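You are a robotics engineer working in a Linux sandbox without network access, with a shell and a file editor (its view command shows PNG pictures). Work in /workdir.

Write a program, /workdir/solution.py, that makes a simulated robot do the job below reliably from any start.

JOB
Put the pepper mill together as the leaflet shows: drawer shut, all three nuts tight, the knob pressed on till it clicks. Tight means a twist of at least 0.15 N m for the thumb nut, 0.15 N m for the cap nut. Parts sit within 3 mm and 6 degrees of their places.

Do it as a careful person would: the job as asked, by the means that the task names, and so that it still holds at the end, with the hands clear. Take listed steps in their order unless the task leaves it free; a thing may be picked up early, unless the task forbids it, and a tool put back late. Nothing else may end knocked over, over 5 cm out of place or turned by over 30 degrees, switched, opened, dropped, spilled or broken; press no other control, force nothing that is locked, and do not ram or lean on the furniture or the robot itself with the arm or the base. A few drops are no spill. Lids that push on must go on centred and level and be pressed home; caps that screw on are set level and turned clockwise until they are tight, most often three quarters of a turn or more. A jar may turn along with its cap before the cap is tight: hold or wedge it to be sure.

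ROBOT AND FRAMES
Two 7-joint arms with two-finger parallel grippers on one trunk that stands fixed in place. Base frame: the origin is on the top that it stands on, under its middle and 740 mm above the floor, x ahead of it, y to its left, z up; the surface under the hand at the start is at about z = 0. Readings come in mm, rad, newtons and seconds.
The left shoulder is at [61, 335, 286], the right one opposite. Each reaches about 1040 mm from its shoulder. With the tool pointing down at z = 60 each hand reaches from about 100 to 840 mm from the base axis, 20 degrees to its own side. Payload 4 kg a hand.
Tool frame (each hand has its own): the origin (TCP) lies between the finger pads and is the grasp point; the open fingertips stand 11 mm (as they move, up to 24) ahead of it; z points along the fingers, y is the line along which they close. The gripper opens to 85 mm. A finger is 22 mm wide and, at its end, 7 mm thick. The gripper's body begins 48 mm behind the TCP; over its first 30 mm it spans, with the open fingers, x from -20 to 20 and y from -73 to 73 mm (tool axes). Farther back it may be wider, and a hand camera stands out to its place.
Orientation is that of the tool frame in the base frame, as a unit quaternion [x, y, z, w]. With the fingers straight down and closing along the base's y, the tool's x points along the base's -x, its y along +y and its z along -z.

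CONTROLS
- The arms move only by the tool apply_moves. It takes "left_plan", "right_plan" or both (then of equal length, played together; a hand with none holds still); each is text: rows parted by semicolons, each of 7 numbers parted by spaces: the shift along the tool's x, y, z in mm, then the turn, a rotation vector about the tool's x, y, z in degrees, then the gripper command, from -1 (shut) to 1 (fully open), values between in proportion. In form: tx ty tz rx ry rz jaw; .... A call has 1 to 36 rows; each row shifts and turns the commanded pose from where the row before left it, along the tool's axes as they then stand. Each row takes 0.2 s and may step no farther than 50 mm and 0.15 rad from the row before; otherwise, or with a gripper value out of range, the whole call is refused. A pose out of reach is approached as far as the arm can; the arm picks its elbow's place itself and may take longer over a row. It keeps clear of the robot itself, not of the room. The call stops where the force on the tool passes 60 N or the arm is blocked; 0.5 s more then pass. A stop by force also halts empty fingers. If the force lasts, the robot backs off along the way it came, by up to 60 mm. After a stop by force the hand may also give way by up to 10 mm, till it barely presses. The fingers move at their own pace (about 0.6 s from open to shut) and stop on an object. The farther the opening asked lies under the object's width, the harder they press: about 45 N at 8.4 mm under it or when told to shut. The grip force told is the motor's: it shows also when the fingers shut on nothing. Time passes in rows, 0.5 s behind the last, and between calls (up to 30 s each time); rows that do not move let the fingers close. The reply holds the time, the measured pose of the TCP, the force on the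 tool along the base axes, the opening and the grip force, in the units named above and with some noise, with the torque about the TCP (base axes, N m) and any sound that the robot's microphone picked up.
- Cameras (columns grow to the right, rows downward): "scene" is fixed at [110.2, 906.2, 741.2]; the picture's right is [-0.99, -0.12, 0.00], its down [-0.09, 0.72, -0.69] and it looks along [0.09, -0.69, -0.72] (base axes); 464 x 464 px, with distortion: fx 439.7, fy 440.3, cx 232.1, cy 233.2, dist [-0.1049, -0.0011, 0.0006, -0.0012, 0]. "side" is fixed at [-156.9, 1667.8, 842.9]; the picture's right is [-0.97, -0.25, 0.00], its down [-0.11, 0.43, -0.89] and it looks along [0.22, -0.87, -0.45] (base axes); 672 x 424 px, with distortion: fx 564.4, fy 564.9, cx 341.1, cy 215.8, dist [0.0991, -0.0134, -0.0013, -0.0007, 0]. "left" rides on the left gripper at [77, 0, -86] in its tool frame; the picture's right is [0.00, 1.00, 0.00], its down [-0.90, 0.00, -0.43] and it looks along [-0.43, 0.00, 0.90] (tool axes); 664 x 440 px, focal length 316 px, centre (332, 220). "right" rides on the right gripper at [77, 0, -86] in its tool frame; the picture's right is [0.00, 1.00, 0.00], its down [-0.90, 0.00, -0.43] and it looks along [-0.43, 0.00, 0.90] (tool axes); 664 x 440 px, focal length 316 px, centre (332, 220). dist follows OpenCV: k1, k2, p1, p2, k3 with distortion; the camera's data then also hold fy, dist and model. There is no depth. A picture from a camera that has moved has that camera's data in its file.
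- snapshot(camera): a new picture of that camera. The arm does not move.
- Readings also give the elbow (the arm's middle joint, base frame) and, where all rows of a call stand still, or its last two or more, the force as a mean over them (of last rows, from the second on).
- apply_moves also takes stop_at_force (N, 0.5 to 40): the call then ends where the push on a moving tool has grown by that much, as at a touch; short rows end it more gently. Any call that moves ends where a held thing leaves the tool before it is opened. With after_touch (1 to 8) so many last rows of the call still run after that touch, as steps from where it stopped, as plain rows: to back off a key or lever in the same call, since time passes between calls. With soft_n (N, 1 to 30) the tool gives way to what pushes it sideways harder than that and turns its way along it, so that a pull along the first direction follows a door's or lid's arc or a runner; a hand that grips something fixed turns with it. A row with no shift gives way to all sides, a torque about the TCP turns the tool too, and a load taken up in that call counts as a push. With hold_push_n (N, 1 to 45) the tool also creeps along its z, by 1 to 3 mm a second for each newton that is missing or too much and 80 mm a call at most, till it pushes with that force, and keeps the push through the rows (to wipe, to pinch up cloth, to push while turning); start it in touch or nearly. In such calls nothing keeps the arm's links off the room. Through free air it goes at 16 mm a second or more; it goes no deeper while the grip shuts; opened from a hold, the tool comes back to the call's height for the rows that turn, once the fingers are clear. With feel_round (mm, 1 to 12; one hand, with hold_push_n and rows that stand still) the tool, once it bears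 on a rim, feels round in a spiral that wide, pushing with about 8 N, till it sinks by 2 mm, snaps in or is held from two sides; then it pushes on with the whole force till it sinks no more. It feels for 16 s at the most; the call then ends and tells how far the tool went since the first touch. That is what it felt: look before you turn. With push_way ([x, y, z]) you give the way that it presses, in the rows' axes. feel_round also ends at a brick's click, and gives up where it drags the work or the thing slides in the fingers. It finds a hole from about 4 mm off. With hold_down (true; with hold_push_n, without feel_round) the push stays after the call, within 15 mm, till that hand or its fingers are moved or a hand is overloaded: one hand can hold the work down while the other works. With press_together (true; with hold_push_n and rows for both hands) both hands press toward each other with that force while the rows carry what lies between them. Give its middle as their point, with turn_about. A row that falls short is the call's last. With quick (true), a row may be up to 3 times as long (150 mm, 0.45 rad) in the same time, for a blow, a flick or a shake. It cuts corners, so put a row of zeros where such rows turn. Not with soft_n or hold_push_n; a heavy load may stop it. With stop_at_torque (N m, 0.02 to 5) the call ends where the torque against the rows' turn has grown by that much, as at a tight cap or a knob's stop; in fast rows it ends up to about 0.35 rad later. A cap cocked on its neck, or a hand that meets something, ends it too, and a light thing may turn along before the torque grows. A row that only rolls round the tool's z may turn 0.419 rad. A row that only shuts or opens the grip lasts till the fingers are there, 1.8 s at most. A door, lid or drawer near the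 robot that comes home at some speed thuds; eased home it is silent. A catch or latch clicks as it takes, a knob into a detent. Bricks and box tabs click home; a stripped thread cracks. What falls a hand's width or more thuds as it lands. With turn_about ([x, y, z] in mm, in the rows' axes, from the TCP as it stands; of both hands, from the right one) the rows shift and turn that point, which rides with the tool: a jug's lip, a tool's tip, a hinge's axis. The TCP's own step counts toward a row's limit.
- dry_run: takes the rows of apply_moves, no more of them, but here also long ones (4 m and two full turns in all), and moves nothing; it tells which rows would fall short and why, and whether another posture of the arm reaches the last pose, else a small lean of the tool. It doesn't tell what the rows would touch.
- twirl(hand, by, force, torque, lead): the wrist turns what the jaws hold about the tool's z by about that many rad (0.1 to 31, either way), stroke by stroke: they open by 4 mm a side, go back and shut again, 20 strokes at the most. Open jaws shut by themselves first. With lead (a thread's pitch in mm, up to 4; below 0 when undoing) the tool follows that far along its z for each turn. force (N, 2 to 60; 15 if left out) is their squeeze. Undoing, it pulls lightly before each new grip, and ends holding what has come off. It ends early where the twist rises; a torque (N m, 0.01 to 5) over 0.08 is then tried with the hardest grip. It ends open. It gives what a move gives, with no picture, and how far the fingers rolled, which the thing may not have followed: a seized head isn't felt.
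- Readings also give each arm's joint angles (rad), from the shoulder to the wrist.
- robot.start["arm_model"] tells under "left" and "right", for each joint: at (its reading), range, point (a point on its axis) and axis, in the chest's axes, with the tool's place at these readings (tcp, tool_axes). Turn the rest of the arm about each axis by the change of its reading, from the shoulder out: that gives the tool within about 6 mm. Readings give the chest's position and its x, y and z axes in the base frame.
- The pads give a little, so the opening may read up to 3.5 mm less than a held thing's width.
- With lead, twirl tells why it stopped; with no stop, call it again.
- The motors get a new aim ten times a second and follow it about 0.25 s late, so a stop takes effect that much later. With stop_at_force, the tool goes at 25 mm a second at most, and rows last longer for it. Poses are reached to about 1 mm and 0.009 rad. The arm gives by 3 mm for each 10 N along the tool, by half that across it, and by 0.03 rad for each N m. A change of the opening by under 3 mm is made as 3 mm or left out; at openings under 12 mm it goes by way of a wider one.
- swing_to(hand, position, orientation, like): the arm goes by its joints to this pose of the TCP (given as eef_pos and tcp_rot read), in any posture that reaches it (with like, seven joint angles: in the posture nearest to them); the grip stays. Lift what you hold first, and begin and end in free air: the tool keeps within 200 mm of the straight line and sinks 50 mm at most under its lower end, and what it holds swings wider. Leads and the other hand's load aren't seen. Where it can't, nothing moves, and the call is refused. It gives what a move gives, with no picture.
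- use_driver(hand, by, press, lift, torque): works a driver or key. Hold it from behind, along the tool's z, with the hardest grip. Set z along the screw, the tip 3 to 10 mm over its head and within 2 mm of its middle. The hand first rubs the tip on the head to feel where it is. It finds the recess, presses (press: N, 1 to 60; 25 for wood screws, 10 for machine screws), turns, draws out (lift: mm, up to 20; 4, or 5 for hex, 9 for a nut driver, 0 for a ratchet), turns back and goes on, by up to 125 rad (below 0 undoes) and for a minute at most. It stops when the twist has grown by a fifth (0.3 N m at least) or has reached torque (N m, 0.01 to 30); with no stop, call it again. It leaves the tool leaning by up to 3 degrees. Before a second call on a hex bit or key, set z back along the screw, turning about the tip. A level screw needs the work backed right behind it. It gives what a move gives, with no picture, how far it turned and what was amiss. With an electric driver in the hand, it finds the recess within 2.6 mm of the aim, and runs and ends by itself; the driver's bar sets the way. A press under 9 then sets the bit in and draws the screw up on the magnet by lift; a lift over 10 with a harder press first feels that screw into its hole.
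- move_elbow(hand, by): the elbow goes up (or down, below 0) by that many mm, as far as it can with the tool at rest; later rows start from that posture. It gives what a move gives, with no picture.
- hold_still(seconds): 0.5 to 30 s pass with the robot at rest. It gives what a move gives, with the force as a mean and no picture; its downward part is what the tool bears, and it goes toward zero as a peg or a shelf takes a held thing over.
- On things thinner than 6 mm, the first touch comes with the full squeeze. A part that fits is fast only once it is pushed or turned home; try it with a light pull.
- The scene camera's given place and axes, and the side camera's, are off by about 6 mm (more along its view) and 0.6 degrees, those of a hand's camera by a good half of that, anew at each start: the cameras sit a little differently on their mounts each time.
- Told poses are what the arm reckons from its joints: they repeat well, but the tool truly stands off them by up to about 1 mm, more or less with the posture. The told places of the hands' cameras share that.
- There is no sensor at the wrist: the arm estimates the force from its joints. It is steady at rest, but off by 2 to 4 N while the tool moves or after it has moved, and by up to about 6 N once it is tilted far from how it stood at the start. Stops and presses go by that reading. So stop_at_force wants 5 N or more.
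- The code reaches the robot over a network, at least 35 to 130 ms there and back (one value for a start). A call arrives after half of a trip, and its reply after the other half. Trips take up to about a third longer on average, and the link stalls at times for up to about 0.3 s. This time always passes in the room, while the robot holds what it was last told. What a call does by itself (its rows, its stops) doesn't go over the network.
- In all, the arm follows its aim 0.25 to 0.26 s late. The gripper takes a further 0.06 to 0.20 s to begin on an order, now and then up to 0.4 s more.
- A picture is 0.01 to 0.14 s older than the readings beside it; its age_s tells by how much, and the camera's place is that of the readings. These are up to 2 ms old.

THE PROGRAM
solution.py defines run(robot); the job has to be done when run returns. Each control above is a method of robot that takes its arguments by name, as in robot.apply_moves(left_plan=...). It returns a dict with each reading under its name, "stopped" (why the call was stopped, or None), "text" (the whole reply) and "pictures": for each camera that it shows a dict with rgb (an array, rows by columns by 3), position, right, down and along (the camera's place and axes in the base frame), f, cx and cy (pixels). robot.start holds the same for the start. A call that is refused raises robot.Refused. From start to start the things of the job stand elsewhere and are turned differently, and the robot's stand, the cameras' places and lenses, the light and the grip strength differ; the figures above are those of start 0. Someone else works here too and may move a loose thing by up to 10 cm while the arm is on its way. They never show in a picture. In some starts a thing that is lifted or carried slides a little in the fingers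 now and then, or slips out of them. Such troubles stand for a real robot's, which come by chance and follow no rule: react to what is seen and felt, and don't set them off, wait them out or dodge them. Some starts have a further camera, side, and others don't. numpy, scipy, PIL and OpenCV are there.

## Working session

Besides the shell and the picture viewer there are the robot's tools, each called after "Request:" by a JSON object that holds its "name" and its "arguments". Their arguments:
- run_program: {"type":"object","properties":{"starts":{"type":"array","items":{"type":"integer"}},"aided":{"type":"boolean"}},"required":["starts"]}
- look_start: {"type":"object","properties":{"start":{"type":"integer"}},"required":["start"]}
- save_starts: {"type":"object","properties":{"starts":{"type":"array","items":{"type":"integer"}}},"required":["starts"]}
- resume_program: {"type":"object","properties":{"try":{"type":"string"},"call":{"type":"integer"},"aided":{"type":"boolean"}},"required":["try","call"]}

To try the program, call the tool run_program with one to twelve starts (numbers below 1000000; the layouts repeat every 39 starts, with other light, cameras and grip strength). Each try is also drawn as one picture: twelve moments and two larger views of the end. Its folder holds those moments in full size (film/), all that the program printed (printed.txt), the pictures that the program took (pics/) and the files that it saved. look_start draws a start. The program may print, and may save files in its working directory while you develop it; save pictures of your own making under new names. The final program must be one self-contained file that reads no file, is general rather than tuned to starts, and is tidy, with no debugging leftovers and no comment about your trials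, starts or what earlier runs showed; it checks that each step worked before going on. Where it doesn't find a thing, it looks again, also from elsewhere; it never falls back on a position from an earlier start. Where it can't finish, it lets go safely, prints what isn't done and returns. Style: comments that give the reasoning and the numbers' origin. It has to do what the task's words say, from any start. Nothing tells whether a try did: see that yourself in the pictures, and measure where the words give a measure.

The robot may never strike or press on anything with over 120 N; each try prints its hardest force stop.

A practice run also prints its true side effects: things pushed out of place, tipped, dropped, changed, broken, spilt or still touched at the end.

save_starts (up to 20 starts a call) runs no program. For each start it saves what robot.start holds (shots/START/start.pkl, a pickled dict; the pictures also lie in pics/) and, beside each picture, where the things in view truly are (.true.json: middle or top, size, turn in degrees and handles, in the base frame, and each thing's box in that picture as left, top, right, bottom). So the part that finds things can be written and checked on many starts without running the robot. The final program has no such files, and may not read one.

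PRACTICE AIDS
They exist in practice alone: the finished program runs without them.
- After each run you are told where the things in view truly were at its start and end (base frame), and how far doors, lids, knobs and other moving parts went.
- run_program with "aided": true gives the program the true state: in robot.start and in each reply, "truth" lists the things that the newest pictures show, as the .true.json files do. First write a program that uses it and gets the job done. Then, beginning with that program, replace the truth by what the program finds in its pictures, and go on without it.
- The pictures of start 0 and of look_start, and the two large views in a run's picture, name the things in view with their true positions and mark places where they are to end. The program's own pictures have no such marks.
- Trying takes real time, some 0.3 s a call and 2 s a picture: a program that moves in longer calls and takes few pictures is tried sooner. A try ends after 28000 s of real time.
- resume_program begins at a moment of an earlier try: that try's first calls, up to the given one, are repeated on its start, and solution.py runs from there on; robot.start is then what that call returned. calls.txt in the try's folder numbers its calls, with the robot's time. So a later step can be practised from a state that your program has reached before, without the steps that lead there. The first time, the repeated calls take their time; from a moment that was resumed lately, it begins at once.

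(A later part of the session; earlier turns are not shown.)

```bash
cd /workdir; cat src/20_view.py src/30_arm.py
```

```text
# ----------------------------------------------------------------------------
# Pictures of the hands' cameras, and fitting shapes to their edges
# ----------------------------------------------------------------------------

# The camera in the tool frame as the robot tells it: right, down, along.
MOUNT = pose((76.9, 0.0, -85.9), np.array([Y, unit((-0.903, 0, -0.43)), unit((-0.43, 0, 0.903))]).T)
FOCAL, CENTRE, FRAME = 316.4, np.array([332.0, 220.0]), np.array([664, 440])


def tip_ahead(opening):
    """How far the fingertips stand ahead of the TCP: 11 mm open, 24 mm shut, on a 57 mm link."""
    return 24.3 - 57.15 + np.sqrt(57.15 ** 2 - (opening / 2 - 5.3) ** 2)


def project(points):
    """Pixels of points that are given in the camera's frame."""
    return CENTRE - 0.5 + FOCAL * points[..., :2] / np.maximum(points[..., 2:], 1.0)


def paint(mask, bodies, M, corner=0.0, zoom=1.0):
    """Fills the outlines of convex bodies, which M brings into the camera's frame; the mask may be a cut-out."""
    for body in bodies:
        points = carry(M, body)
        pixels = np.clip((project(points[points[:, 2] > 5]) - corner) * zoom, -3000, 3000)
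        if len(pixels) > 2:
            cv2.fillConvexPoly(mask, cv2.convexHull((pixels * 8).astype(np.int32)), 1, shift=3)
    return mask


def sample(image, pixels):
    return cv2.remap(image, pixels.astype(np.float32), None, cv2.INTER_LINEAR, borderMode=cv2.BORDER_REPLICATE)


def block(xs, ys, zs):
    return np.array(list(itertools.product(xs, ys, zs)), float)


def gripper_mask(mount, opening):
    """Where a hand's own fingers, links and body lie in its picture, with about a mm to spare."""
    tip, half = tip_ahead(opening), opening / 2
    pad = np.r_[block((-12, 12), (half - 1, half + 9), (tip - 39, tip + 1)),
                block((-9, 9), (half + 17,), (tip - 39, tip - 16))]
    links = np.r_[block((-15, 15), (half + 3, half + 24), (tip - 37,)),
                  block((-21, 21), (half + 1, half + 36), (tip - 48,)),
                  block((-21, 21), (half / 2, 75), (-62,))]
    bodies = [body * (1, side, 1) for body in (pad, links, block((-38, 32), (0, 38), (-62, -66))) for side in (1, -1)]
    return paint(np.zeros(FRAME[::-1], np.uint8), bodies, inv(mount))


class View:
    """One picture with the pose of the tool that took it."""

    def __init__(self, rgb, hand, tool, opening, mounts):
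        # The tool's pose is that of the readings, which the moves go by; the picture's own is a mm off it.
        self.rgb, self.hand, self.tool, self.mounts = rgb, hand, tool, mounts
        self.smooth = cv2.GaussianBlur(rgb.astype(np.float32), (0, 0), 0.6)
        # Edges count against the light around them, to be as strong in shade; 20 keeps the grain of black down.
        self.light = np.exp(cv2.GaussianBlur(np.log(self.smooth + 20), (0, 0), 6))
        self.blind = gripper_mask(mounts[hand], opening)

    @property
    def camera(self):
        return self.tool @ self.mounts[self.hand]

    def pixels(self, points):
        return project(carry(inv(self.camera), points))

    def rays(self, pixels):
        flat = (np.asarray(pixels, float) - CENTRE + 0.5) / FOCAL
        return np.concatenate([flat, np.ones_like(flat[..., :1])], -1) @ self.camera[:3, :3].T

    def on_level(self, pixels, z):
        """Where the pixels' rays meet the level z; rays that rise end far away."""
        eye, rays = self.camera[:3, 3], self.rays(pixels)
        return eye + rays * ((z - eye[2]) / np.minimum(rays[..., 2:], -1e-3))

    def shows(self, pixels):
        col, row = np.clip(np.round(pixels), 0, FRAME - 1).astype(int).T
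        return ((pixels > 3) & (pixels < FRAME - 4)).all(-1) & (self.blind[row, col] == 0).T

    def light_at(self, points):
        return np.median(sample(self.smooth, self.pixels(points)[None])) + 6

    def steps(self, pixels, normals, reach):
        """Colour change per pixel along each normal, at half pixels out to the reach."""
        offsets = np.arange(-reach - 1, reach + 1.1, 0.5)
        line = pixels[:, None] + offsets[:, None] * normals[:, None]
        sideways = normals[:, None, ::-1] * (1, -1)
        values = sum(sample(self.smooth, line + k * sideways) for k in (-1, 0, 1)) / 3
        return offsets[1:-1], norm((values[:, 2:] - values[:, :-2]) / sample(self.light, line[:, 1:-1]))


class Outline:
    """A shape's edges as one view should show them, given the shape's pose and what may hide it."""

    def __init__(self, shape, T, view, others=(), only=None):
        self.view = view
        eye = view.camera[:3, 3]
        points, along = shape.seen_edges(carry(inv(T), eye))
        keep = view.shows(view.pixels(carry(T, points)))
        if only:
            keep &= only(points)
        for other, place in others:
            keep &= ~other.hides(carry(inv(place) @ T, points), carry(inv(place), eye))
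        self.points, self.along = points[keep], along[keep]

    def match(self, T, reach):
        """Pixels from each sample to the picture's edge, their weights, and how a step changes them."""
        M = inv(self.view.camera) @ T
        p = carry(M, self.points)
        pixels = project(p)
        normals = unit(project(p + 0.1 * self.along @ M[:3, :3].T) - pixels)[:, ::-1] * (1, -1)
        offsets, step = self.view.steps(pixels, normals, reach)
        mid, rows = step[:, 1:-1], np.arange(len(p))
        peaks = (mid >= step[:, :-2]) & (mid > step[:, 2:])
        k = (peaks * mid / (mid + 0.15) * np.exp(-(offsets[1:-1] / reach) ** 2)).argmax(1)
        a, b, c = step[rows, k], step[rows, k + 1], step[rows, k + 2]
        miss = offsets[k + 1] + np.clip(0.25 * (a - c) / np.minimum(a - 2 * b + c, -1e-6), -0.25, 0.25)
        # The table's grain makes steps of about 0.025; real edges are over 0.08.
        weight = peaks[rows, k] * np.clip((b - 0.025) / 0.06, 0, 1)
        pull = np.c_[normals, -(normals * p[:, :2]).sum(1) / p[:, 2]] * FOCAL / p[:, 2:]
        own = pull @ M[:3, :3]
        return miss, weight, np.c_[own, np.cross(self.points, own)], -np.c_[pull, np.cross(p, pull)]


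def robust_step(miss, weight, slope, stiff, gone, reach):
    """Least squares that heeds far edges less and less, held by springs to where the fit began."""
    step = np.zeros(len(stiff))
    for scale in (reach, reach / 2, reach / 4):
        w = weight / (1 + ((miss - slope @ step) / scale) ** 2)
        step = np.linalg.solve(slope.T * w @ slope + np.diag(stiff), slope.T @ (w * miss) - stiff * gone)
    return step


def fit(shape, T, views, freedom, reaches=(8, 5, 3, 2), others=(), only=None, axes=np.eye(3)):
    """Moves a shape till its edges lie on the pictures'.

    freedom: how far it is expected to be off along and about the axes (mm, degrees).
    Returns the pose and the share of its edges that were found within a pixel.
    """
    stiff = 1 / np.square(np.r_[freedom[:3], np.radians(freedom[3:])] + 1e-5)
    gone, share = np.zeros(6), 0.0
    for reach in reaches:
        outlines = [o for o in (Outline(shape, T, v, others, only) for v in views) if len(o.points) > 5]
        if not outlines:
            return T, 0.0
        for _ in range(2):
            miss, weight, slope, _ = (np.concatenate(c) for c in zip(*(o.match(T, reach) for o in outlines)))
            share = float(np.mean(weight * (np.abs(miss) < 1.0)))
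            to_own = np.kron(np.eye(2), T[:3, :3].T @ axes)
            step = robust_step(miss, weight, slope @ to_own, stiff, gone, reach)
            T, gone = T @ nudge(to_own @ step), gone + step
    return T, share


def fit_mount(shape, T, views, reaches=(10, 6, 4, 3, 2, 2)):
    """Fits a shape's pose and the camera's seat on the hand together, from views all round it."""
    hand, mounts = views[0].hand, views[0].mounts
    # The shape stands flat on the table; the camera is off by some 4 mm and 0.4 degrees.
    stiff = 1 / np.square([50, 50, 0.05, 0.001, 0.001, 1, 4, 4, 4, 0.007, 0.007, 0.007])
    first = T
    for reach in reaches:
        outlines = [o for o in (Outline(shape, T, v) for v in views) if len(o.points) > 5]
        for _ in range(2):
            found = [o.match(T, reach) for o in outlines]
            miss, weight, by_pose, by_mount = (np.concatenate(c) for c in zip(*found))
            gone = np.r_[step_of(inv(first) @ T), step_of(inv(MOUNT) @ mounts[hand])]
            step = robust_step(miss, weight, np.c_[by_pose, by_mount], stiff, gone, reach)
            T, mounts[hand] = T @ nudge(step[:6]), mounts[hand] @ nudge(step[6:])
    return T, [float(np.mean(w * (np.abs(m) < 1.0))) for m, w, _, _ in found]


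# ----------------------------------------------------------------------------
# The arms' kinematics, and the room that they must keep clear of
# ----------------------------------------------------------------------------

def gripper_balls(opening):
    """Rows of x, y, z, radius in the tool frame that cover fingers, links, body and camera."""
    tip, half = tip_ahead(opening), opening / 2
    finger = np.array([(x, half + y, tip, 0) for x in (-11, 0, 11) for y in (0, 7.5)]
                      + [(x, half + 6, tip - z, 6.5) for x in (-5, 5) for z in (12, 24)]
                      + [(0, half + 9, tip - 38, 15), (0, half + 12, tip - 56, 21), (0, 42 + 0.27 * half, -64, 22)]
                      + list(np.linspace((0, half + 24, tip - 46, 8), (0, 56 + 0.27 * half, -64, 8), 4)[:3]))
    body = [(0, 0, -88, 39), (0, 0, -125, 42), (0, 0, -165, 47), (45, 20, -160, 32), (45, -20, -160, 32),
            (83, 0, -97, 28)]
    return np.r_[finger, finger * (1, -1, 1, 1), body]


class Arm:
    """Forward and inverse kinematics, for many poses at once."""

    def __init__(self, model, chest):
        self.axes, self.points = unit(model["axis"]), np.array(model["point"]) + chest
        self.tool = pose(np.array(model["tcp"]) + chest,
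                         Rotation.from_matrix(np.transpose(model["tool_axes"])).as_matrix())
        # From here on the model is that of all joints at zero, the arm pointing straight up.
        self.points, self.axes, self.tool = (c[0] for c in self.chain(-np.array([model["at"]])))
        self.signs = np.sign(self.axes.sum(1))
        self.shoulder = np.r_[self.points[0, :2], self.points[1, 2]]
        self.upper, self.fore = self.points[3, 2] - self.points[1, 2], self.points[5, 2] - self.points[3, 2]
        self.hand = self.tool[2, 3] - self.points[5, 2]
        # Room to spare at each joint's ends, for the small corrections that follow a planned pose.
        self.limits = np.array(model["range"]) + np.outer([0.2, 0.2, 0.2, 0.03, 0.2, 0.04, 0.1], [1, -1])
        self.limits[3, 0] = 0.3

    def chain(self, Q):
        """Each joint's point and axis, and the tool's pose, for rows of joint angles."""
        R, t = np.tile(np.eye(3), (len(Q), 1, 1)), np.zeros((len(Q), 3))
        points, axes = [], []
        for axis, point, q in zip(self.axes, self.points, Q.T[..., None, None]):
            points.append(R @ point + t)
            axes.append(R @ axis)
            K = np.cross(np.eye(3), axis)
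            R = R @ (np.eye(3) + np.sin(q) * K + (1 - np.cos(q)) * (K @ K))
            t = points[-1] - R @ point
        moved = np.tile(np.eye(4), (len(Q), 1, 1))
        moved[:, :3, :3], moved[:, :3, 3] = R, t
        return np.stack(points, 1), np.stack(axes, 1), moved @ self.tool

    def solve(self, tools, spare=0.0):
        """Joint angles with the elbow straight up (joint 3 at zero), and which of them are usable."""
        tools = np.reshape(tools, (-1, 4, 4))
        place, R = tools[:, :3, 3], tools[:, :3, :3]
        wrist = place - self.hand * R[:, :, 2] - self.shoulder
        a, b = self.upper, self.fore
        d = np.clip(norm(wrist), a - b + 10, a + b - 1)
        Q = np.zeros((len(tools), 7))
        Q[:, 0] = np.arctan2(wrist[:, 1], wrist[:, 0])
        Q[:, 1] = np.arctan2(norm(wrist[:, :2]), wrist[:, 2]) - np.arccos((a * a + d * d - b * b) / (2 * a * d))
        Q[:, 3] = np.arccos((d * d - a * a - b * b) / (2 * a * b))
        forearm = Rotation.from_euler("ZY", np.c_[Q[:, 0], Q[:, 1] + Q[:, 3]])
        rest = forearm.inv().as_matrix() @ R @ self.tool[:3, :3].T
        # The wrist bends forward, unless the forearm would have to roll more than 2.5 rad for that.
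        Q[:, 4] = np.arctan2(rest[:, 1, 2], rest[:, 0, 2])
        Q[:, 4] -= np.pi * np.trunc(Q[:, 4] / 2.5)
        Q[:, 5] = np.arctan2(rest[:, 0, 2] * np.cos(Q[:, 4]) + rest[:, 1, 2] * np.sin(Q[:, 4]), rest[:, 2, 2])
        rest = Rotation.from_euler("ZY", Q[:, 4:6]).inv().as_matrix() @ rest
        Q[:, 6] = np.arctan2(rest[:, 1, 0], rest[:, 0, 0])
        Q *= self.signs
        for _ in range(3):  # Newton steps take up the links' small sideways offsets
            points, axes, now = self.chain(Q)
            twist = Rotation.from_matrix(R @ now[:, :3, :3].transpose(0, 2, 1)).as_rotvec()
            error = np.c_[place - now[:, :3, 3], 300 * twist]
            J = np.concatenate([np.cross(axes, now[:, None, :3, 3] - points), 300 * axes], 2)
            J[:, 2] = 0
            step = J @ np.linalg.solve(J.transpose(0, 2, 1) @ J + 20 * np.eye(6), error[..., None])
            Q += np.clip(step[..., 0], -0.2, 0.2)
        return Q, (norm(error) < 2) & ((Q - spare > self.limits[:, 0]) & (Q + spare < self.limits[:, 1])).all(1)

    def balls(self, Q, carried):
        """Centres and radii of balls that cover the arm's links, then those that ride on its tool."""
        points, _, tools = self.chain(Q)
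        links = [(1, 3, np.linspace(0.15, 1, 7), [50] * 6 + [62]), (3, 5, np.linspace(0.2, 1, 5), [45] * 4 + [55]),
                 (5, 6, np.array([0.35, 0.65]), [42] * 2)]
        centres = [points[:, None, i] + t[:, None] * (points[:, None, j] - points[:, None, i]) for i, j, t, _ in links]
        centres.append(carried[:, :3] @ tools[:, :3, :3].transpose(0, 2, 1) + tools[:, None, :3, 3])
        return np.concatenate(centres, 1), np.concatenate([link[3] for link in links] + [carried[:, 3]])


LINK_BALLS, UPPER_BALLS = 14, 9  # how many of Arm.balls cover the links, and those next to its own column


def from_box(points, low, high):
    over = np.maximum(low - points, points - high)
    return norm(np.maximum(over, 0)) + np.minimum(over.max(-1), 0)


def from_rod(points, a, b, radius):
    a, run = np.array(a, float), np.subtract(b, a)
    return norm(points - a - np.clip((points - a) @ run / (run @ run), 0, 1)[..., None] * run) - radius


def from_balls(points, centres, radii):
    """Distance from an arm's balls, in one posture or in several."""
    apart = cdist(points.reshape(-1, 3), centres.reshape(-1, 3)) - np.tile(radii, len(centres))
    return apart.min(1).reshape(points.shape[:-1])


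def from_mast(points):
    """Distance from the robot's mast: its foot, the plate on that, the leaning pole and the head."""
    return np.min([np.maximum(norm(points[..., :2]) - 53, points[..., 2] - 85),
                   from_box(points, np.array([-120, -38, 70]), np.array([82, 38, 116])),
                   from_rod(points, (-3, 0, 110), (-175, 0, 680), 28),
                   from_rod(points, (-175, 0, 700), (-150, 0, 860), 85)], 0)


# The leaflet leans on a stand. Its frame: the middle of its lower edge, x toward the wall behind it.
LEAFLET_HALF, LEAFLET_TOP, LEAFLET_DEEP = 210.0, np.array([152.0, 264.0]), 193.0


def from_leaflet(points, leaflet):
    """Distance from the leaflet with its stand, and from the wall that it stands before."""
    x, y, z = np.moveaxis(carry(inv(leaflet), points), -1, 0)
    run = unit(LEAFLET_TOP)
    wedge = np.max([run[0] * z - run[1] * x, np.abs(y) - LEAFLET_HALF, z - LEAFLET_TOP[1], -x], 0)
    return np.minimum(wedge, LEAFLET_DEEP + 25 - x)


def from_part(points, part):
    p = carry(inv(part.pose), points)
    shape = part.shape
    if part.name == "case":
        p[..., 0] = np.abs(p[..., 0])
        return np.min([from_box(p, shape.low, np.array([62, 62, 10])),
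                       from_box(p, np.array([-59, -59, 0]), np.array([59, 59, 70])),
                       from_rod(p, (POST_X, 0, 70), (POST_X, 0, POST_TOP - 3), 3)], 0)
    if part.name == "shaft":
        return np.minimum(from_rod(p, (0, 0, 10), (0, 0, 86), 5), norm(p - (0, 0, 8)) - 15)
    if part.symmetry == 0:
        return from_box(np.stack([norm(p[..., :2]), p[..., 2]], -1), shape.low[1:], shape.high[1:])
    return from_box(p, shape.low, shape.high)
```

```bash
cd /workdir; cat src/40_hand.py src/50_spot.py
```

```text
# ----------------------------------------------------------------------------
# Moving the hands
# ----------------------------------------------------------------------------

class Trouble(Exception):
    """A step did not work as planned; it may be tried again."""


class Refusal(Trouble):
    """The robot would not make a move."""


class Stuck(Exception):
    """Trying again is of no use."""


class Room:
    """What is known of the table: the parts, the leaflet and both hands."""

    def __init__(self, robot):
        self.robot, self.readings = robot, robot.start
        self.parts, self.leaflet, self.berth = mill_parts(), None, None
        self.proven = []  # points where something has stood, so that there is table
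        self.chance, self.misses = np.random.default_rng(0), 0
        self.case = self.parts["case"]
        self.mounts = {name: MOUNT.copy() for name in HANDS}
        self.tables = {}  # the table's colour in each hand's camera
        self.heard = ""   # the sounds that the microphone has picked up
        self.hands = [Hand(self, name) for name in HANDS]

    def other(self, hand):
        return self.hands[hand is self.hands[0]]

    def resting(self, but=()):
        """The parts whose places are known and that are in no hand."""
        held = [hand.load for hand in self.hands]
        return [p for p in self.parts.values() if p.found and p not in held and p not in but]

    def fitted(self):
        return [p for p in self.parts.values() if p.seat is not None]

    def set_pose(self, part, T):
        """A part's pose is new. If it is the case, what is fitted has moved with it."""
        part.pose = T
        for fitted in self.fitted():
            fitted.pose = self.case.pose @ fitted.seat

    def set_seat(self, part, seat):
        part.seat, part.pose = seat, self.case.pose @ seat

    @contextmanager
    def supposing(self, poses):
        """For planning: the parts stand at these poses for a while (None: they are gone)."""
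        real = {part: (part.pose, part.found) for part in poses}
        try:
            for part, T in poses.items():
                part.pose, part.found = T, T is not None
            yield
        finally:
            for part in poses:
                part.pose, part.found = real[part]

    def whim(self, count):
        """Chance costs that grow with each miss, so that a step isn't tried the same way again."""
        return 2.0 * self.misses * self.chance.random(count)

    def from_fixed(self, points):
        gap = from_mast(points)
        return gap if self.leaflet is None else np.minimum(gap, from_leaflet(points, self.leaflet))

    def from_furniture(self, points):
        return np.min([self.from_fixed(points)] + [hand.from_column(points) for hand in self.hands], 0)

    def clearance(self, hand, Q, carried, but=(), under_way=False):
        """Least free mm round an arm and what rides on its tool, for each row of joint angles.

        Parts are known to a mm or two, the room and the robot's own shape only to about 10. At work the
        fingers may come close to the table, and the other arm is sent away; under way both count in full.
        """
        centres, radii = hand.arm.balls(Q, carried)
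        other, heights = self.other(hand), centres[..., 2]
        gap = np.minimum(self.from_fixed(centres), other.from_column(centres)) - 10
        gap[:, UPPER_BALLS:] = np.minimum(gap[:, UPPER_BALLS:], hand.from_column(centres[:, UPPER_BALLS:]) - 10)
        gap[:, :LINK_BALLS] -= 10  # the elbow strays a little from the planned posture
        if under_way:
            gap = np.min([gap, heights, from_balls(centres, *other.arm.balls(other.joints[None], other.carried()))], 0)
        gap[heights - radii < 0.5] = -99
        low = heights - radii < 200
        for part in self.resting(but):
            gap[low] = np.minimum(gap[low], from_part(centres[low], part) - 1)
        return (gap - radii).min(1)


def load_balls(part, held):
    """Points all over a part's outside, in the frame of the tool that holds it."""
    return np.c_[carry(held, part.shape.sparse), np.zeros(len(part.shape.sparse))]


class Hand:
    """One arm with its gripper and camera."""

    def __init__(self, room, name):
        self.room, self.name, start = room, name, room.robot.start
        self.arm = Arm(start["arm_model"][name], np.array(start["chest position"]))
        # Rows go on from the commanded pose. The joints stick within 0.7 mm of it, so
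        # correcting from the measured pose would only add that error a second time.
        self.aim = self.tool
        self.asked = 85.0      # the opening that the fingers are told
        self.load = None       # the part in the fingers
        self.held = None       # its pose in the tool frame
        self.gripped = 0.0     # the opening with which it was taken
        self.way_out = None    # the place in free air from which it went in among things
        self.parked = False    # high up, out of the other hand's way
        self.steadying = False  # it holds the work for the other hand
        self.calibrated = False

    def reading(self, what):
        return np.array(self.room.readings[f"{self.name}_{what}"], float)

    @property
    def tool(self):
        return pose(self.reading("eef_pos"), Rotation.from_quat(self.reading("tcp_rot")).as_matrix())

    @property
    def joints(self):
        return self.reading("joint angles")

    @property
    def opening(self):
        return float(self.reading("width"))

    def from_column(self, points):
        return from_rod(points, self.arm.shoulder * (1, 1, 0), self.arm.shoulder, 50)

    def carried(self):
        balls = gripper_balls(max(self.opening, self.asked))
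        return balls if self.load is None else np.r_[balls, load_balls(self.load, self.held)]

    def call(self, control, **arguments):
        try:
            self.room.readings = getattr(self.room.robot, control)(**arguments)
        except self.room.robot.Refused as refusal:
            raise Refusal(f"{control} was refused: {refusal}") from None
        self.room.heard += "".join(line for line in self.room.readings["text"].split("\n") if "heard" in line)
        return self.room.readings

    def check_load(self):
        if self.load is not None and self.opening < 0.6 * self.gripped:
            part, self.load = self.load, None
            part.pose, part.found, part.unsure = self.tool @ self.held, False, True
            raise Trouble(f"the {part.name} has slipped out of the {self.name} hand")

    def rows(self, steps, **options):
        """Plays steps (mm and rad in the tool's axes); the reply of the last call made."""
        jaw = np.clip(self.asked / 42.5 - 1, -1, 1)
        text = [" ".join(f"{v:.4f}" for v in (*s[:3], *np.degrees(s[3:]), jaw)) for s in steps]
        for first in range(0, len(text), 36):
            reply = self.call("apply_moves", **{f"{self.name}_plan": "; ".join(text[first:first + 36])}, **options)
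            if reply["stopped"]:
                break
        return reply

    def line(self, goal, pace=25.0, **options):
        """Straight to a pose at pace mm a row; whether it got there without a stop."""
        start, whole = self.aim, step_of(inv(self.aim) @ goal)
        count = int(max(norm(whole[:3]) / pace, norm(whole[3:]) / 0.1)) + 1
        steps = [np.r_[Rotation.from_rotvec(-whole[3:] * i / count).apply(whole[:3]), whole[3:]] / count
                 for i in range(count)]
        stopped = self.rows(steps, **options)["stopped"]
        self.aim = goal
        if stopped:  # the commanded pose stays on the line, as far along as the tool got
            way = whole * (1, 1, 1, 1e4, 1e4, 1e4)
            self.aim = start @ nudge(whole * (step_of(inv(start) @ self.tool) @ way) / (whole @ way + 1e-9))
        self.check_load()
        return not stopped

    def reach(self, goal, what):
        """Brings the open fingers round a thing, slowly enough to stop at a light touch."""
        if not self.line(goal, 4, stop_at_force=10):
            raise Trouble(f"the fingers met something on their way to {what}")

    def fingers(self, opening):
        opening = min(opening, 85.0)
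        if opening != self.asked:
            self.asked = opening
            self.rows([np.zeros(6)])

    def look(self, place=None):
        if place is not None and not np.allclose(place, self.aim, atol=0.01):
            self.line(place, 15)
        self.line(self.aim)  # a row at rest, as the picture is up to 0.14 s older than the readings
        picture = self.room.robot.snapshot(camera=self.name)["pictures"][self.name]
        return View(picture["rgb"], self.name, self.tool, self.opening, self.room.mounts)

    def effort(self, Q, start=None):
        """Seconds to get to each posture: a swing takes 2.9 s for each rad of the joint that goes farthest."""
        return 2.9 * np.abs(Q - (self.joints if start is None else start)).max(-1)

    def stations(self, start, goal, more):
        """Postures to go by: over both ends, drawn in toward the shoulder, and so many more at random."""
        ends = self.arm.chain(np.array([start, goal]))[2]
        above = [shift(z=z - T[2, 3]) @ T for T in ends for z in (160, 220, 300, 400) if z > T[2, 3] + 5]
        outs = [heading(T[:3, 3] - self.arm.hand * T[:3, 2] - self.arm.shoulder) for T in ends]
        drawn_in = [self.outward(out, radius, z) for out in outs for radius, z in ((270, 240), (250, 420), (420, 400))]
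        Q, usable = self.arm.solve(above + drawn_in)
        Q[len(above):, 6] = np.repeat(np.linspace(start[6], goal[6], 4)[1:3], 3)
        Q = np.r_[[start, goal], Q[usable]]
        chance = self.room.chance
        spread = chance.random((more, 1)) * (0.6, 0.5, 0, 0.5, 0.4, 0.4, 1.0)
        others = Q[chance.integers(np.resize([2, len(Q)], more))] + chance.normal(size=(more, 7)) * spread
        return np.r_[Q, np.clip(others, *self.arm.limits.T)]

    def route(self, goal, spare, more):
        """Postures that lead to the goal's, the joints moving evenly between them, with so many mm to spare."""
        nodes, carried = self.stations(self.joints, goal, more), self.carried()
        at_ends = self.room.clearance(self, nodes[:2], carried, under_way=True)

        def clear(Q):  # near an end that has less room, it is enough to be gaining some
            wanted = (at_ends - 1 + 50 * np.abs(Q[:, None] - nodes[:2])[..., :6].max(-1)).min(1)
            return self.room.clearance(self, Q, carried, under_way=True) > np.minimum(wanted, spare)

        queue, done = [(0.0, 0.0, [0])], set(np.flatnonzero(~clear(nodes)))
        while queue:
            _, spent, path = heapq.heappop(queue)
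            here, a, b = path[-1], nodes[path[-2:][0]], nodes[path[-1]]
            count = int(max(np.abs(b - a)[:6].max() / 0.025, abs(b[6] - a[6]) / 0.12)) + 2
            if here in done or not clear(np.linspace(a, b, count)).all():
                continue
            if here == 1:
                return nodes[path]
            done.add(here)
            for k in set(range(len(nodes))) - done:
                cost = spent + 0.8 + self.effort(nodes[k], b)
                heapq.heappush(queue, (cost + self.effort(goal, nodes[k]), cost, path + [k]))
        return None

    def swing(self, path):
        for a, b in zip(path, path[1:]):
            # Over 1.3 rad an arc would leave the 200 mm within which swing_to keeps to even joint moves.
            for q in np.linspace(a, b, int(max(np.abs(b - a)[:6].max() / 1.3, abs(b[6] - a[6]) / 2.8)) + 2)[1:]:
                T = self.arm.chain(q[None])[2][0]
                stopped = self.call("swing_to", hand=self.name, position=T[:3, 3].tolist(), like=q.tolist(),
                                    orientation=Rotation.from_matrix(T[:3, :3]).as_quat().tolist())["stopped"]
                self.aim, self.parked = self.tool if stopped else T, False
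                self.check_load()
                if stopped:
                    raise Trouble(f"the {self.name} hand was stopped on its way: {stopped}")

    def back_out(self):
        if self.way_out is not None and norm(self.way_out - self.aim[:3, 3]) > 4:
            self.line(pose(self.way_out, self.aim[:3, :3]))
        self.way_out = None

    def posture(self, goal):
        Q, usable = self.arm.solve(goal)
        if not usable[0]:
            raise Trouble(f"a pose is out of the {self.name} hand's reach")
        return Q[0]

    def travel(self, goal):
        """Through free air to a posture. Swings keep the planned postures; rows would not."""
        self.back_out()
        # The robot refuses ways that pass close by itself; a wider one may do.
        for spare, more in ((15, 0), (35, 120), (55, 160), (15, 160), (5, 160)):
            path = self.route(goal, spare, more)
            if path is not None:
                with suppress(Refusal):
                    return self.swing(path)
        raise Trouble(f"no clear way for the {self.name} hand")

    def rate(self, tools, carried, but=()):
        """Postures for poses of the tool, and their clearance: far below zero where out of reach."""
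        Q, usable = self.arm.solve(tools, spare=0.04)
        gaps = np.full(len(Q), -999.0)
        if usable.any():
            gaps[usable] = self.room.clearance(self, Q[usable], carried, but)
        return Q, gaps

    def outward(self, bearing, radius, z, tilt=0.0):
        """A pose of the tool on a bearing from its shoulder, with the camera outermost."""
        return tool_down(carry(standing(*self.arm.shoulder[:2], bearing), (radius, 0, z)), bearing, tilt)

    def park(self, work):
        """Goes high up, as far as need be from the postures in which the other arm is to work."""
        other, bearings = self.room.other(self), np.sign(self.arm.shoulder[1]) * np.arange(-45, 61, 15)
        Q, usable = self.arm.solve([self.outward(bearing, *place) for bearing in bearings
                                    for place in ((240, 420, 0), (190, 560, 20))])
        Q[:, 6] = np.clip(0, self.joints[6] - 1, self.joints[6] + 1)
        Q = np.r_[[self.joints], Q[usable & (self.room.clearance(self, Q, self.carried()) > 20)]]
        centres, radii = self.arm.balls(Q, self.carried())
        apart = (from_balls(centres, *other.arm.balls(work, other.carried())) - radii)[:, 5:].min(1)
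        # A working elbow strays by up to 200 mm. The upper arms' roots, which can't make way, are left out.
        costs = self.effort(Q) + np.maximum(240 - apart, 0) ** 2 / 600
        costs[0] += -15 if self.parked else 999
        if costs.argmin():
            self.travel(Q[costs.argmin()])
            self.parked = True

    def go(self, goal):
        """Travels to a pose, the other hand out of the way; what follows is undone by going back to that pose."""
        posture, other = self.posture(goal), self.room.other(self)
        self.back_out()
        if not other.steadying:
            other.park(np.linspace(self.joints, posture, 4))
        self.travel(posture)
        self.way_out = goal[:3, 3]


# ----------------------------------------------------------------------------
# Telling the things in a picture
# ----------------------------------------------------------------------------

def tones(view):
    """For each pixel the logs of red over green, of green over blue, and of green."""
    red, green, blue = np.moveaxis(np.log(cv2.GaussianBlur(view.smooth, (0, 0), 0.7) + 6), -1, 0)
    return np.stack([red - green, green - blue, green], -1)


def table_tone(view):
    """Of the large bright stretches in a view from high up, table, wall and paper, the table is the warmest."""
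    seen = tones(view)[view.blind == 0]
    seen = seen[seen[:, 2] > np.percentile(seen[:, 2], 85) - 0.7]
    warmth = seen[:, 0] + seen[:, 1]
    levels = np.arange(-0.3, 0.9, 0.01)
    counts = ndimage.gaussian_filter1d(np.histogram(warmth, levels)[0].astype(float), 2)
    peaks = (counts == ndimage.maximum_filter1d(counts, 21)) & (counts > 0.15 * counts.max())
    return np.median(seen[np.abs(warmth - levels[:-1][peaks][-1]) < 0.07], 0)


def colours(view, table):
    """Which pixels may be of each colour. Taken against the table's, they hold under any light and cast."""
    own = tones(view)
    red, yellow, bright = np.moveaxis(own - table, -1, 0)
    # Darkness counts against the middle value of the 80 mm around, which follows the arms' wide shadows.
    width = int(np.clip(40 * FOCAL / view.camera[2, 3], 15, 100)) * 2 + 1
    dark = np.log(cv2.medianBlur(np.ascontiguousarray(view.rgb[..., 1]), width) + 6.0) - own[..., 2]
    # Grey lies at red -0.12 and yellow -0.22. Steel mirrors the table: it is a little darker, or it shines grey.
    plain, grey = (red < 0.055) & (red > -0.2) & (yellow < 0.12), -red - yellow
    wood, brass = (red > 0.075) & (red - yellow < 0.38) & (yellow < 2.3 * red), (yellow > 0.2) & (yellow > 2.3 * red)
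    return {"table": (np.abs(red) < 0.075) & (np.abs(yellow) < 0.12), "paper": (grey > 0.16) & (bright > -0.5),
            "wood": wood, "brass": brass, "warm": wood | brass, "print": dark > 0.25,
            "red": (red > 0.22) & (red - yellow > 0.38), "blue": (red < -0.15) & (yellow < -0.3),
            "black": plain & (dark > 0.2) & (dark + 1.5 * grey > 0.65),
            "steel": plain & (dark + 1.5 * grey < 1.2) & ((dark > 0.15) | (grey > 0.12))}


def find_leaflet(room, views):
    """Where a sheet of its size has print on it, a white margin, and the table before and beside its foot."""
    def sheet(ys, ups):  # mm across it, and up its slope
        return np.array([(up * run[0], y, up * run[1]) for y in ys for up in ups])

    run, half, length = unit(LEAFLET_TOP), LEAFLET_HALF, norm(LEAFLET_TOP)
    across, low = np.linspace(15 - half, half - 15, 8), (20, 50, 80, 110)
    within = np.r_[sheet(across, [12]), sheet((12 - half, half - 12), low)]
    beside = np.r_[block([-14], across, [0]), sheet((-14 - half, half + 14), low)]
    printed = sheet(np.linspace(30 - half, half - 30, 4), (30, length / 2, length - 30))
    places = block(np.arange(100, 800, 14), np.arange(-560, 561, 14), [0])
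    yaws = np.arange(-72, 73, 4)
    scores = np.zeros((len(yaws), len(places)))
    for view in views:
        found = {name: mask.astype(np.float32) for name, mask in colours(view, room.tables[view.hand]).items()}
        paper, table = (cv2.blur(found[name], (9, 9)) for name in ("paper", "table"))
        ink = np.minimum(cv2.blur(found["print"], (41, 41)) * 12, 1) * (cv2.blur(found["paper"], (41, 41)) > 0.3)
        for points, image in ((within, paper - 0.5), (beside, table - 0.5), (printed, 1.5 * ink - 0.75)):
            image = np.pad((image * (view.blind == 0))[1:-1, 1:-1], 1)  # what doesn't show counts neither way
            for score, yaw in zip(scores, yaws):
                pixels = view.pixels(places[:, None] + carry(turn(Z, yaw), points))
                col, row = np.clip(pixels, 0, FRAME - 1).astype(int).T
                score += image[row, col].sum(0)
    k, place = np.unravel_index(scores.argmax(), scores.shape)
    board = Piece([(0, -1), (0.01, -1), (0.01, 1), (0, 1)], length / 2, half,
                  turn(Y, -heading(run)) @ shift(length / 2))
    T, _ = fit(Shape([board], 8), standing(*places[place, :2], yaws[k]), views, (15, 15, 0, 0, 0, 4), (14, 10, 8))
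    return T if scores.max() > 22 else None  # one picture that shows all of it can give 25


def off_centre(room, points):
    """The work is laid out on an oval of table before the leaflet; how far out points lie, its rim being 1."""
    return norm((carry(inv(room.leaflet), points)[..., :2] + (200, 0)) / (330, 560))


def bodies_on(room, part, T):
    """The shapes that are fitted on a part, and their poses if it stands in that pose."""
    return [(p.shape, T @ p.seat) for p in room.fitted() if part is room.case]


def on_table(part, T):
    """The pose raised or lowered till the part's lowest point is on the table."""
    return shift(z=-carry(T, part.shape.hull)[:, 2].min()) @ T


def likest(part, T, like):
    """Of the poses that look the same as T, that nearest to another. The case's four sides look much alike."""
    off, period = yaw_of(inv(T) @ like), 90 if part.name == "case" else part.symmetry
    return T @ turn(Z, off - wrap(off, period) if period else off)


class Scan:
    """A picture sorted by colour, in which the robot, the leaflet and the parts already told are blanked out."""
    SIZE, RADIUS, SLIDE = 64, 22, 14  # pixels of a stencil, of the part in it, and by which it is slid about

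    def __init__(self, room, view):
        self.room, self.view = room, copy.copy(view)
        self.colours = colours(view, room.tables[view.hand])
        eye = view.camera[:3, 3]
        ends = view.on_level(np.moveaxis(np.mgrid[4:FRAME[1]:8, 4:FRAME[0]:8][::-1], 0, -1), 0)
        way = ends[:, :, None] + (eye - ends)[:, :, None] * np.linspace(0.01, 0.9, 20)[:, None]
        other = next(hand for hand in room.hands if hand.name != view.hand)
        gaps = np.minimum(room.from_furniture(way),
                          from_balls(way, *other.arm.balls(other.joints[None], other.carried())))
        hidden = (gaps.min(-1) < 1) | (norm(ends - eye) > 700) | (off_centre(room, ends) > 1.45)
        self.view.blind = view.blind | cv2.resize(hidden.astype(np.uint8), tuple(FRAME))
        for hand in room.hands:
            if hand.load:
                self.cover(hand.load, hand.tool @ hand.held)

    def cover(self, part, T):
        mask = np.zeros_like(self.view.blind)
        for shape, place in [(part.shape, T), *bodies_on(self.room, part, T)]:
            paint(mask, shape.slabs, inv(self.view.camera) @ place)
        self.view.blind |= cv2.dilate(mask, np.ones((5, 5), np.uint8))

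    def stencil(self, part, T):
        """A part's silhouette and a band round it, and a function that cuts the same piece from a picture."""
        M = inv(self.view.camera) @ T
        middle = project(carry(M, part.shape.bulk))
        zoom = self.RADIUS / np.abs(project(carry(M, part.shape.hull)) - middle).max()
        corner = middle - self.SIZE / 2 / zoom

        def cut(image, rim=0):
            warp = np.c_[np.eye(2) * zoom, rim - corner * zoom]
            return cv2.warpAffine(image, warp, (self.SIZE + 2 * rim,) * 2)

        inside = paint(np.zeros((self.SIZE, self.SIZE), np.uint8), part.shape.slabs, M, corner, zoom)
        band = cv2.dilate(inside, cv2.getStructuringElement(cv2.MORPH_ELLIPSE, (11, 11))) - inside
        inside = cv2.erode(inside, np.ones((2, 2), np.uint8))
        return inside / np.float32(max(inside.sum(), 1)), band / np.float32(max(band.sum(), 1)), cut, zoom

    def blobs(self, part):
        """Pixels at which there is a patch of a part's colour and about its size, with table near by."""
        def blurred(name, mm):
            small = cv2.resize((self.colours[name] & (self.view.blind == 0)).astype(np.float32), None, fx=0.25,
                               fy=0.25, interpolation=cv2.INTER_AREA)
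            return cv2.GaussianBlur(small, (0, 0), mm * FOCAL / self.view.camera[2, 3] / 4)

        size = 0.42 * norm(part.shape.high - part.shape.middle) if part.symmetry else 0.6 * part.shape.high[0]
        patch = blurred(part.colour, size) - 0.7 * blurred(part.colour, 2 * size)
        peaks = (patch == ndimage.maximum_filter(patch, 5)) & (patch > 0.07) & (blurred("table", 2 * size) > 0.12)
        return (np.argwhere(peaks)[np.argsort(-patch[peaks])][:, ::-1] * 4 + 1.5)[:3 if part.symmetry else 8]

    def guesses(self, part, rest):
        """The few poses in which a part's silhouette, slid and turned about those patches, covers its colour best."""
        view, bulk, found = self.view, part.shape.bulk, []
        image = ((self.colours[part.colour] - 0.5) * (view.blind == 0)).astype(np.float32)
        lying = on_table(part, turn(rest.axis, rest.tipped) @ pose(-bulk))
        level = carry(lying, bulk)[2]
        period = (180 if part is self.room.case else part.symmetry) if rest.tipped % 180 == 0 else 360
        for pixel, yaw in itertools.product(self.blobs(part), range(0, period or 1, 10 if part.shape.radius > 40 else 20)):
            inside, band, cut, zoom = self.stencil(part, standing(*view.on_level(pixel, level)[:2], yaw) @ lying)
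            match = cv2.matchTemplate(cut(image, self.SLIDE), inside - band, cv2.TM_CCORR)
            _, score, _, at = cv2.minMaxLoc(match)
            place = view.on_level(pixel + (np.array(at) - self.SLIDE) / zoom, level)
            found.append((score, yaw, place))
        kept = []
        for score, yaw, place in sorted(found, key=lambda f: -f[0]):
            if score > max(0.25, kept[0][0] - 0.2 if kept else 0) and all(
                    abs(wrap(yaw - y, period or 360)) > 35 or norm(place - p) > part.shape.radius / 2 for _, y, p in kept):
                kept.append((score, yaw, place))
        return [standing(*place[:2], yaw) @ lying for _, yaw, place in kept[:5]]

    def judge(self, part, T):
        """Fits a guess to the edges and scores it: up to 1 each for edges and colour, if it has table round it."""
        view = self.view
        turns = part.symmetry or 20 < lean(T) < 175
        reach = np.clip(0.12 * part.shape.radius * FOCAL / norm(view.camera[:3, 3] - T[:3, 3]), 3, 14)
        T, edges = fit(part.shape, T, [view], (6, 6, 0, 0, 0, 6 * bool(turns)), np.geomspace(reach, 2, 4).round(),
                       bodies_on(self.room, part, T))
        inside, band, cut, _ = self.stencil(part, T)
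        shown = cut(1 - view.blind)
        own, table = (cut(self.colours[name].astype(np.uint8)) * shown for name in (part.colour, "table"))
        seen, around = (inside * shown).sum(), (band * shown).sum()
        if seen < 0.75 or around < 0.5 or (band * table).sum() < 0.5 * around:
            return 0.0, T
        return edges + min(((inside * own).sum() / seen - (band * own).sum() / around) / part.fill, 1), T

    def find(self, part):
        """The best score of a part anywhere in the picture, and its pose there."""
        guesses = [T for rest in part.rests[:None if part.unsure else 1] for T in self.guesses(part, rest)]
        return best([self.judge(part, T) for T in guesses + [part.pose] * part.found] or [(0.0, None)])


def best(scored):
    return max(scored, key=lambda entry: entry[0])


def spot(room, view):
    """Notes where the loose parts show in a picture; returns them. One that doesn't show may just be hidden."""
    scan, eye, shown = Scan(room, view), view.camera[:3, 3], []
    loose = [p for p in room.parts.values() if p.seat is None and all(hand.load is not p for hand in room.hands)]

    def note(part, T):
        far = norm(eye - T[:3, 3])
        if not part.found or far < part.seen_from + 30 or norm((T - part.pose)[:3, 3]) > 2 + far / 40:
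            room.set_pose(part, T if part.pose is None else likest(part, T, part.pose))
            part.found, part.seen_from = True, far
        scan.cover(part, T)
        shown.append(part)

    # Large parts go first, and those plainly in their places before the others: what they cover can't be mistaken.
    loose.sort(key=lambda p: (-p.shape.radius, p.found))
    for part in loose:
        score, T = scan.judge(part, part.pose) if part.found else (0, None)
        if score > 1.8:
            note(part, T)
    for part in [p for p in loose if p not in shown]:
        score, T = scan.find(part)
        # Corners of other things score up to 1.5. Nobody moves a thing by more than 100 mm, so a sighting
        # farther off than that counts only if it is the closer one.
        if score > 1.52 and (not part.found or norm((T - part.pose)[:3, 3]) < 120
                             or norm(eye - T[:3, 3]) < part.seen_from):
            note(part, T)
        elif part.found:
            scan.cover(part, part.pose)
    return shown
```

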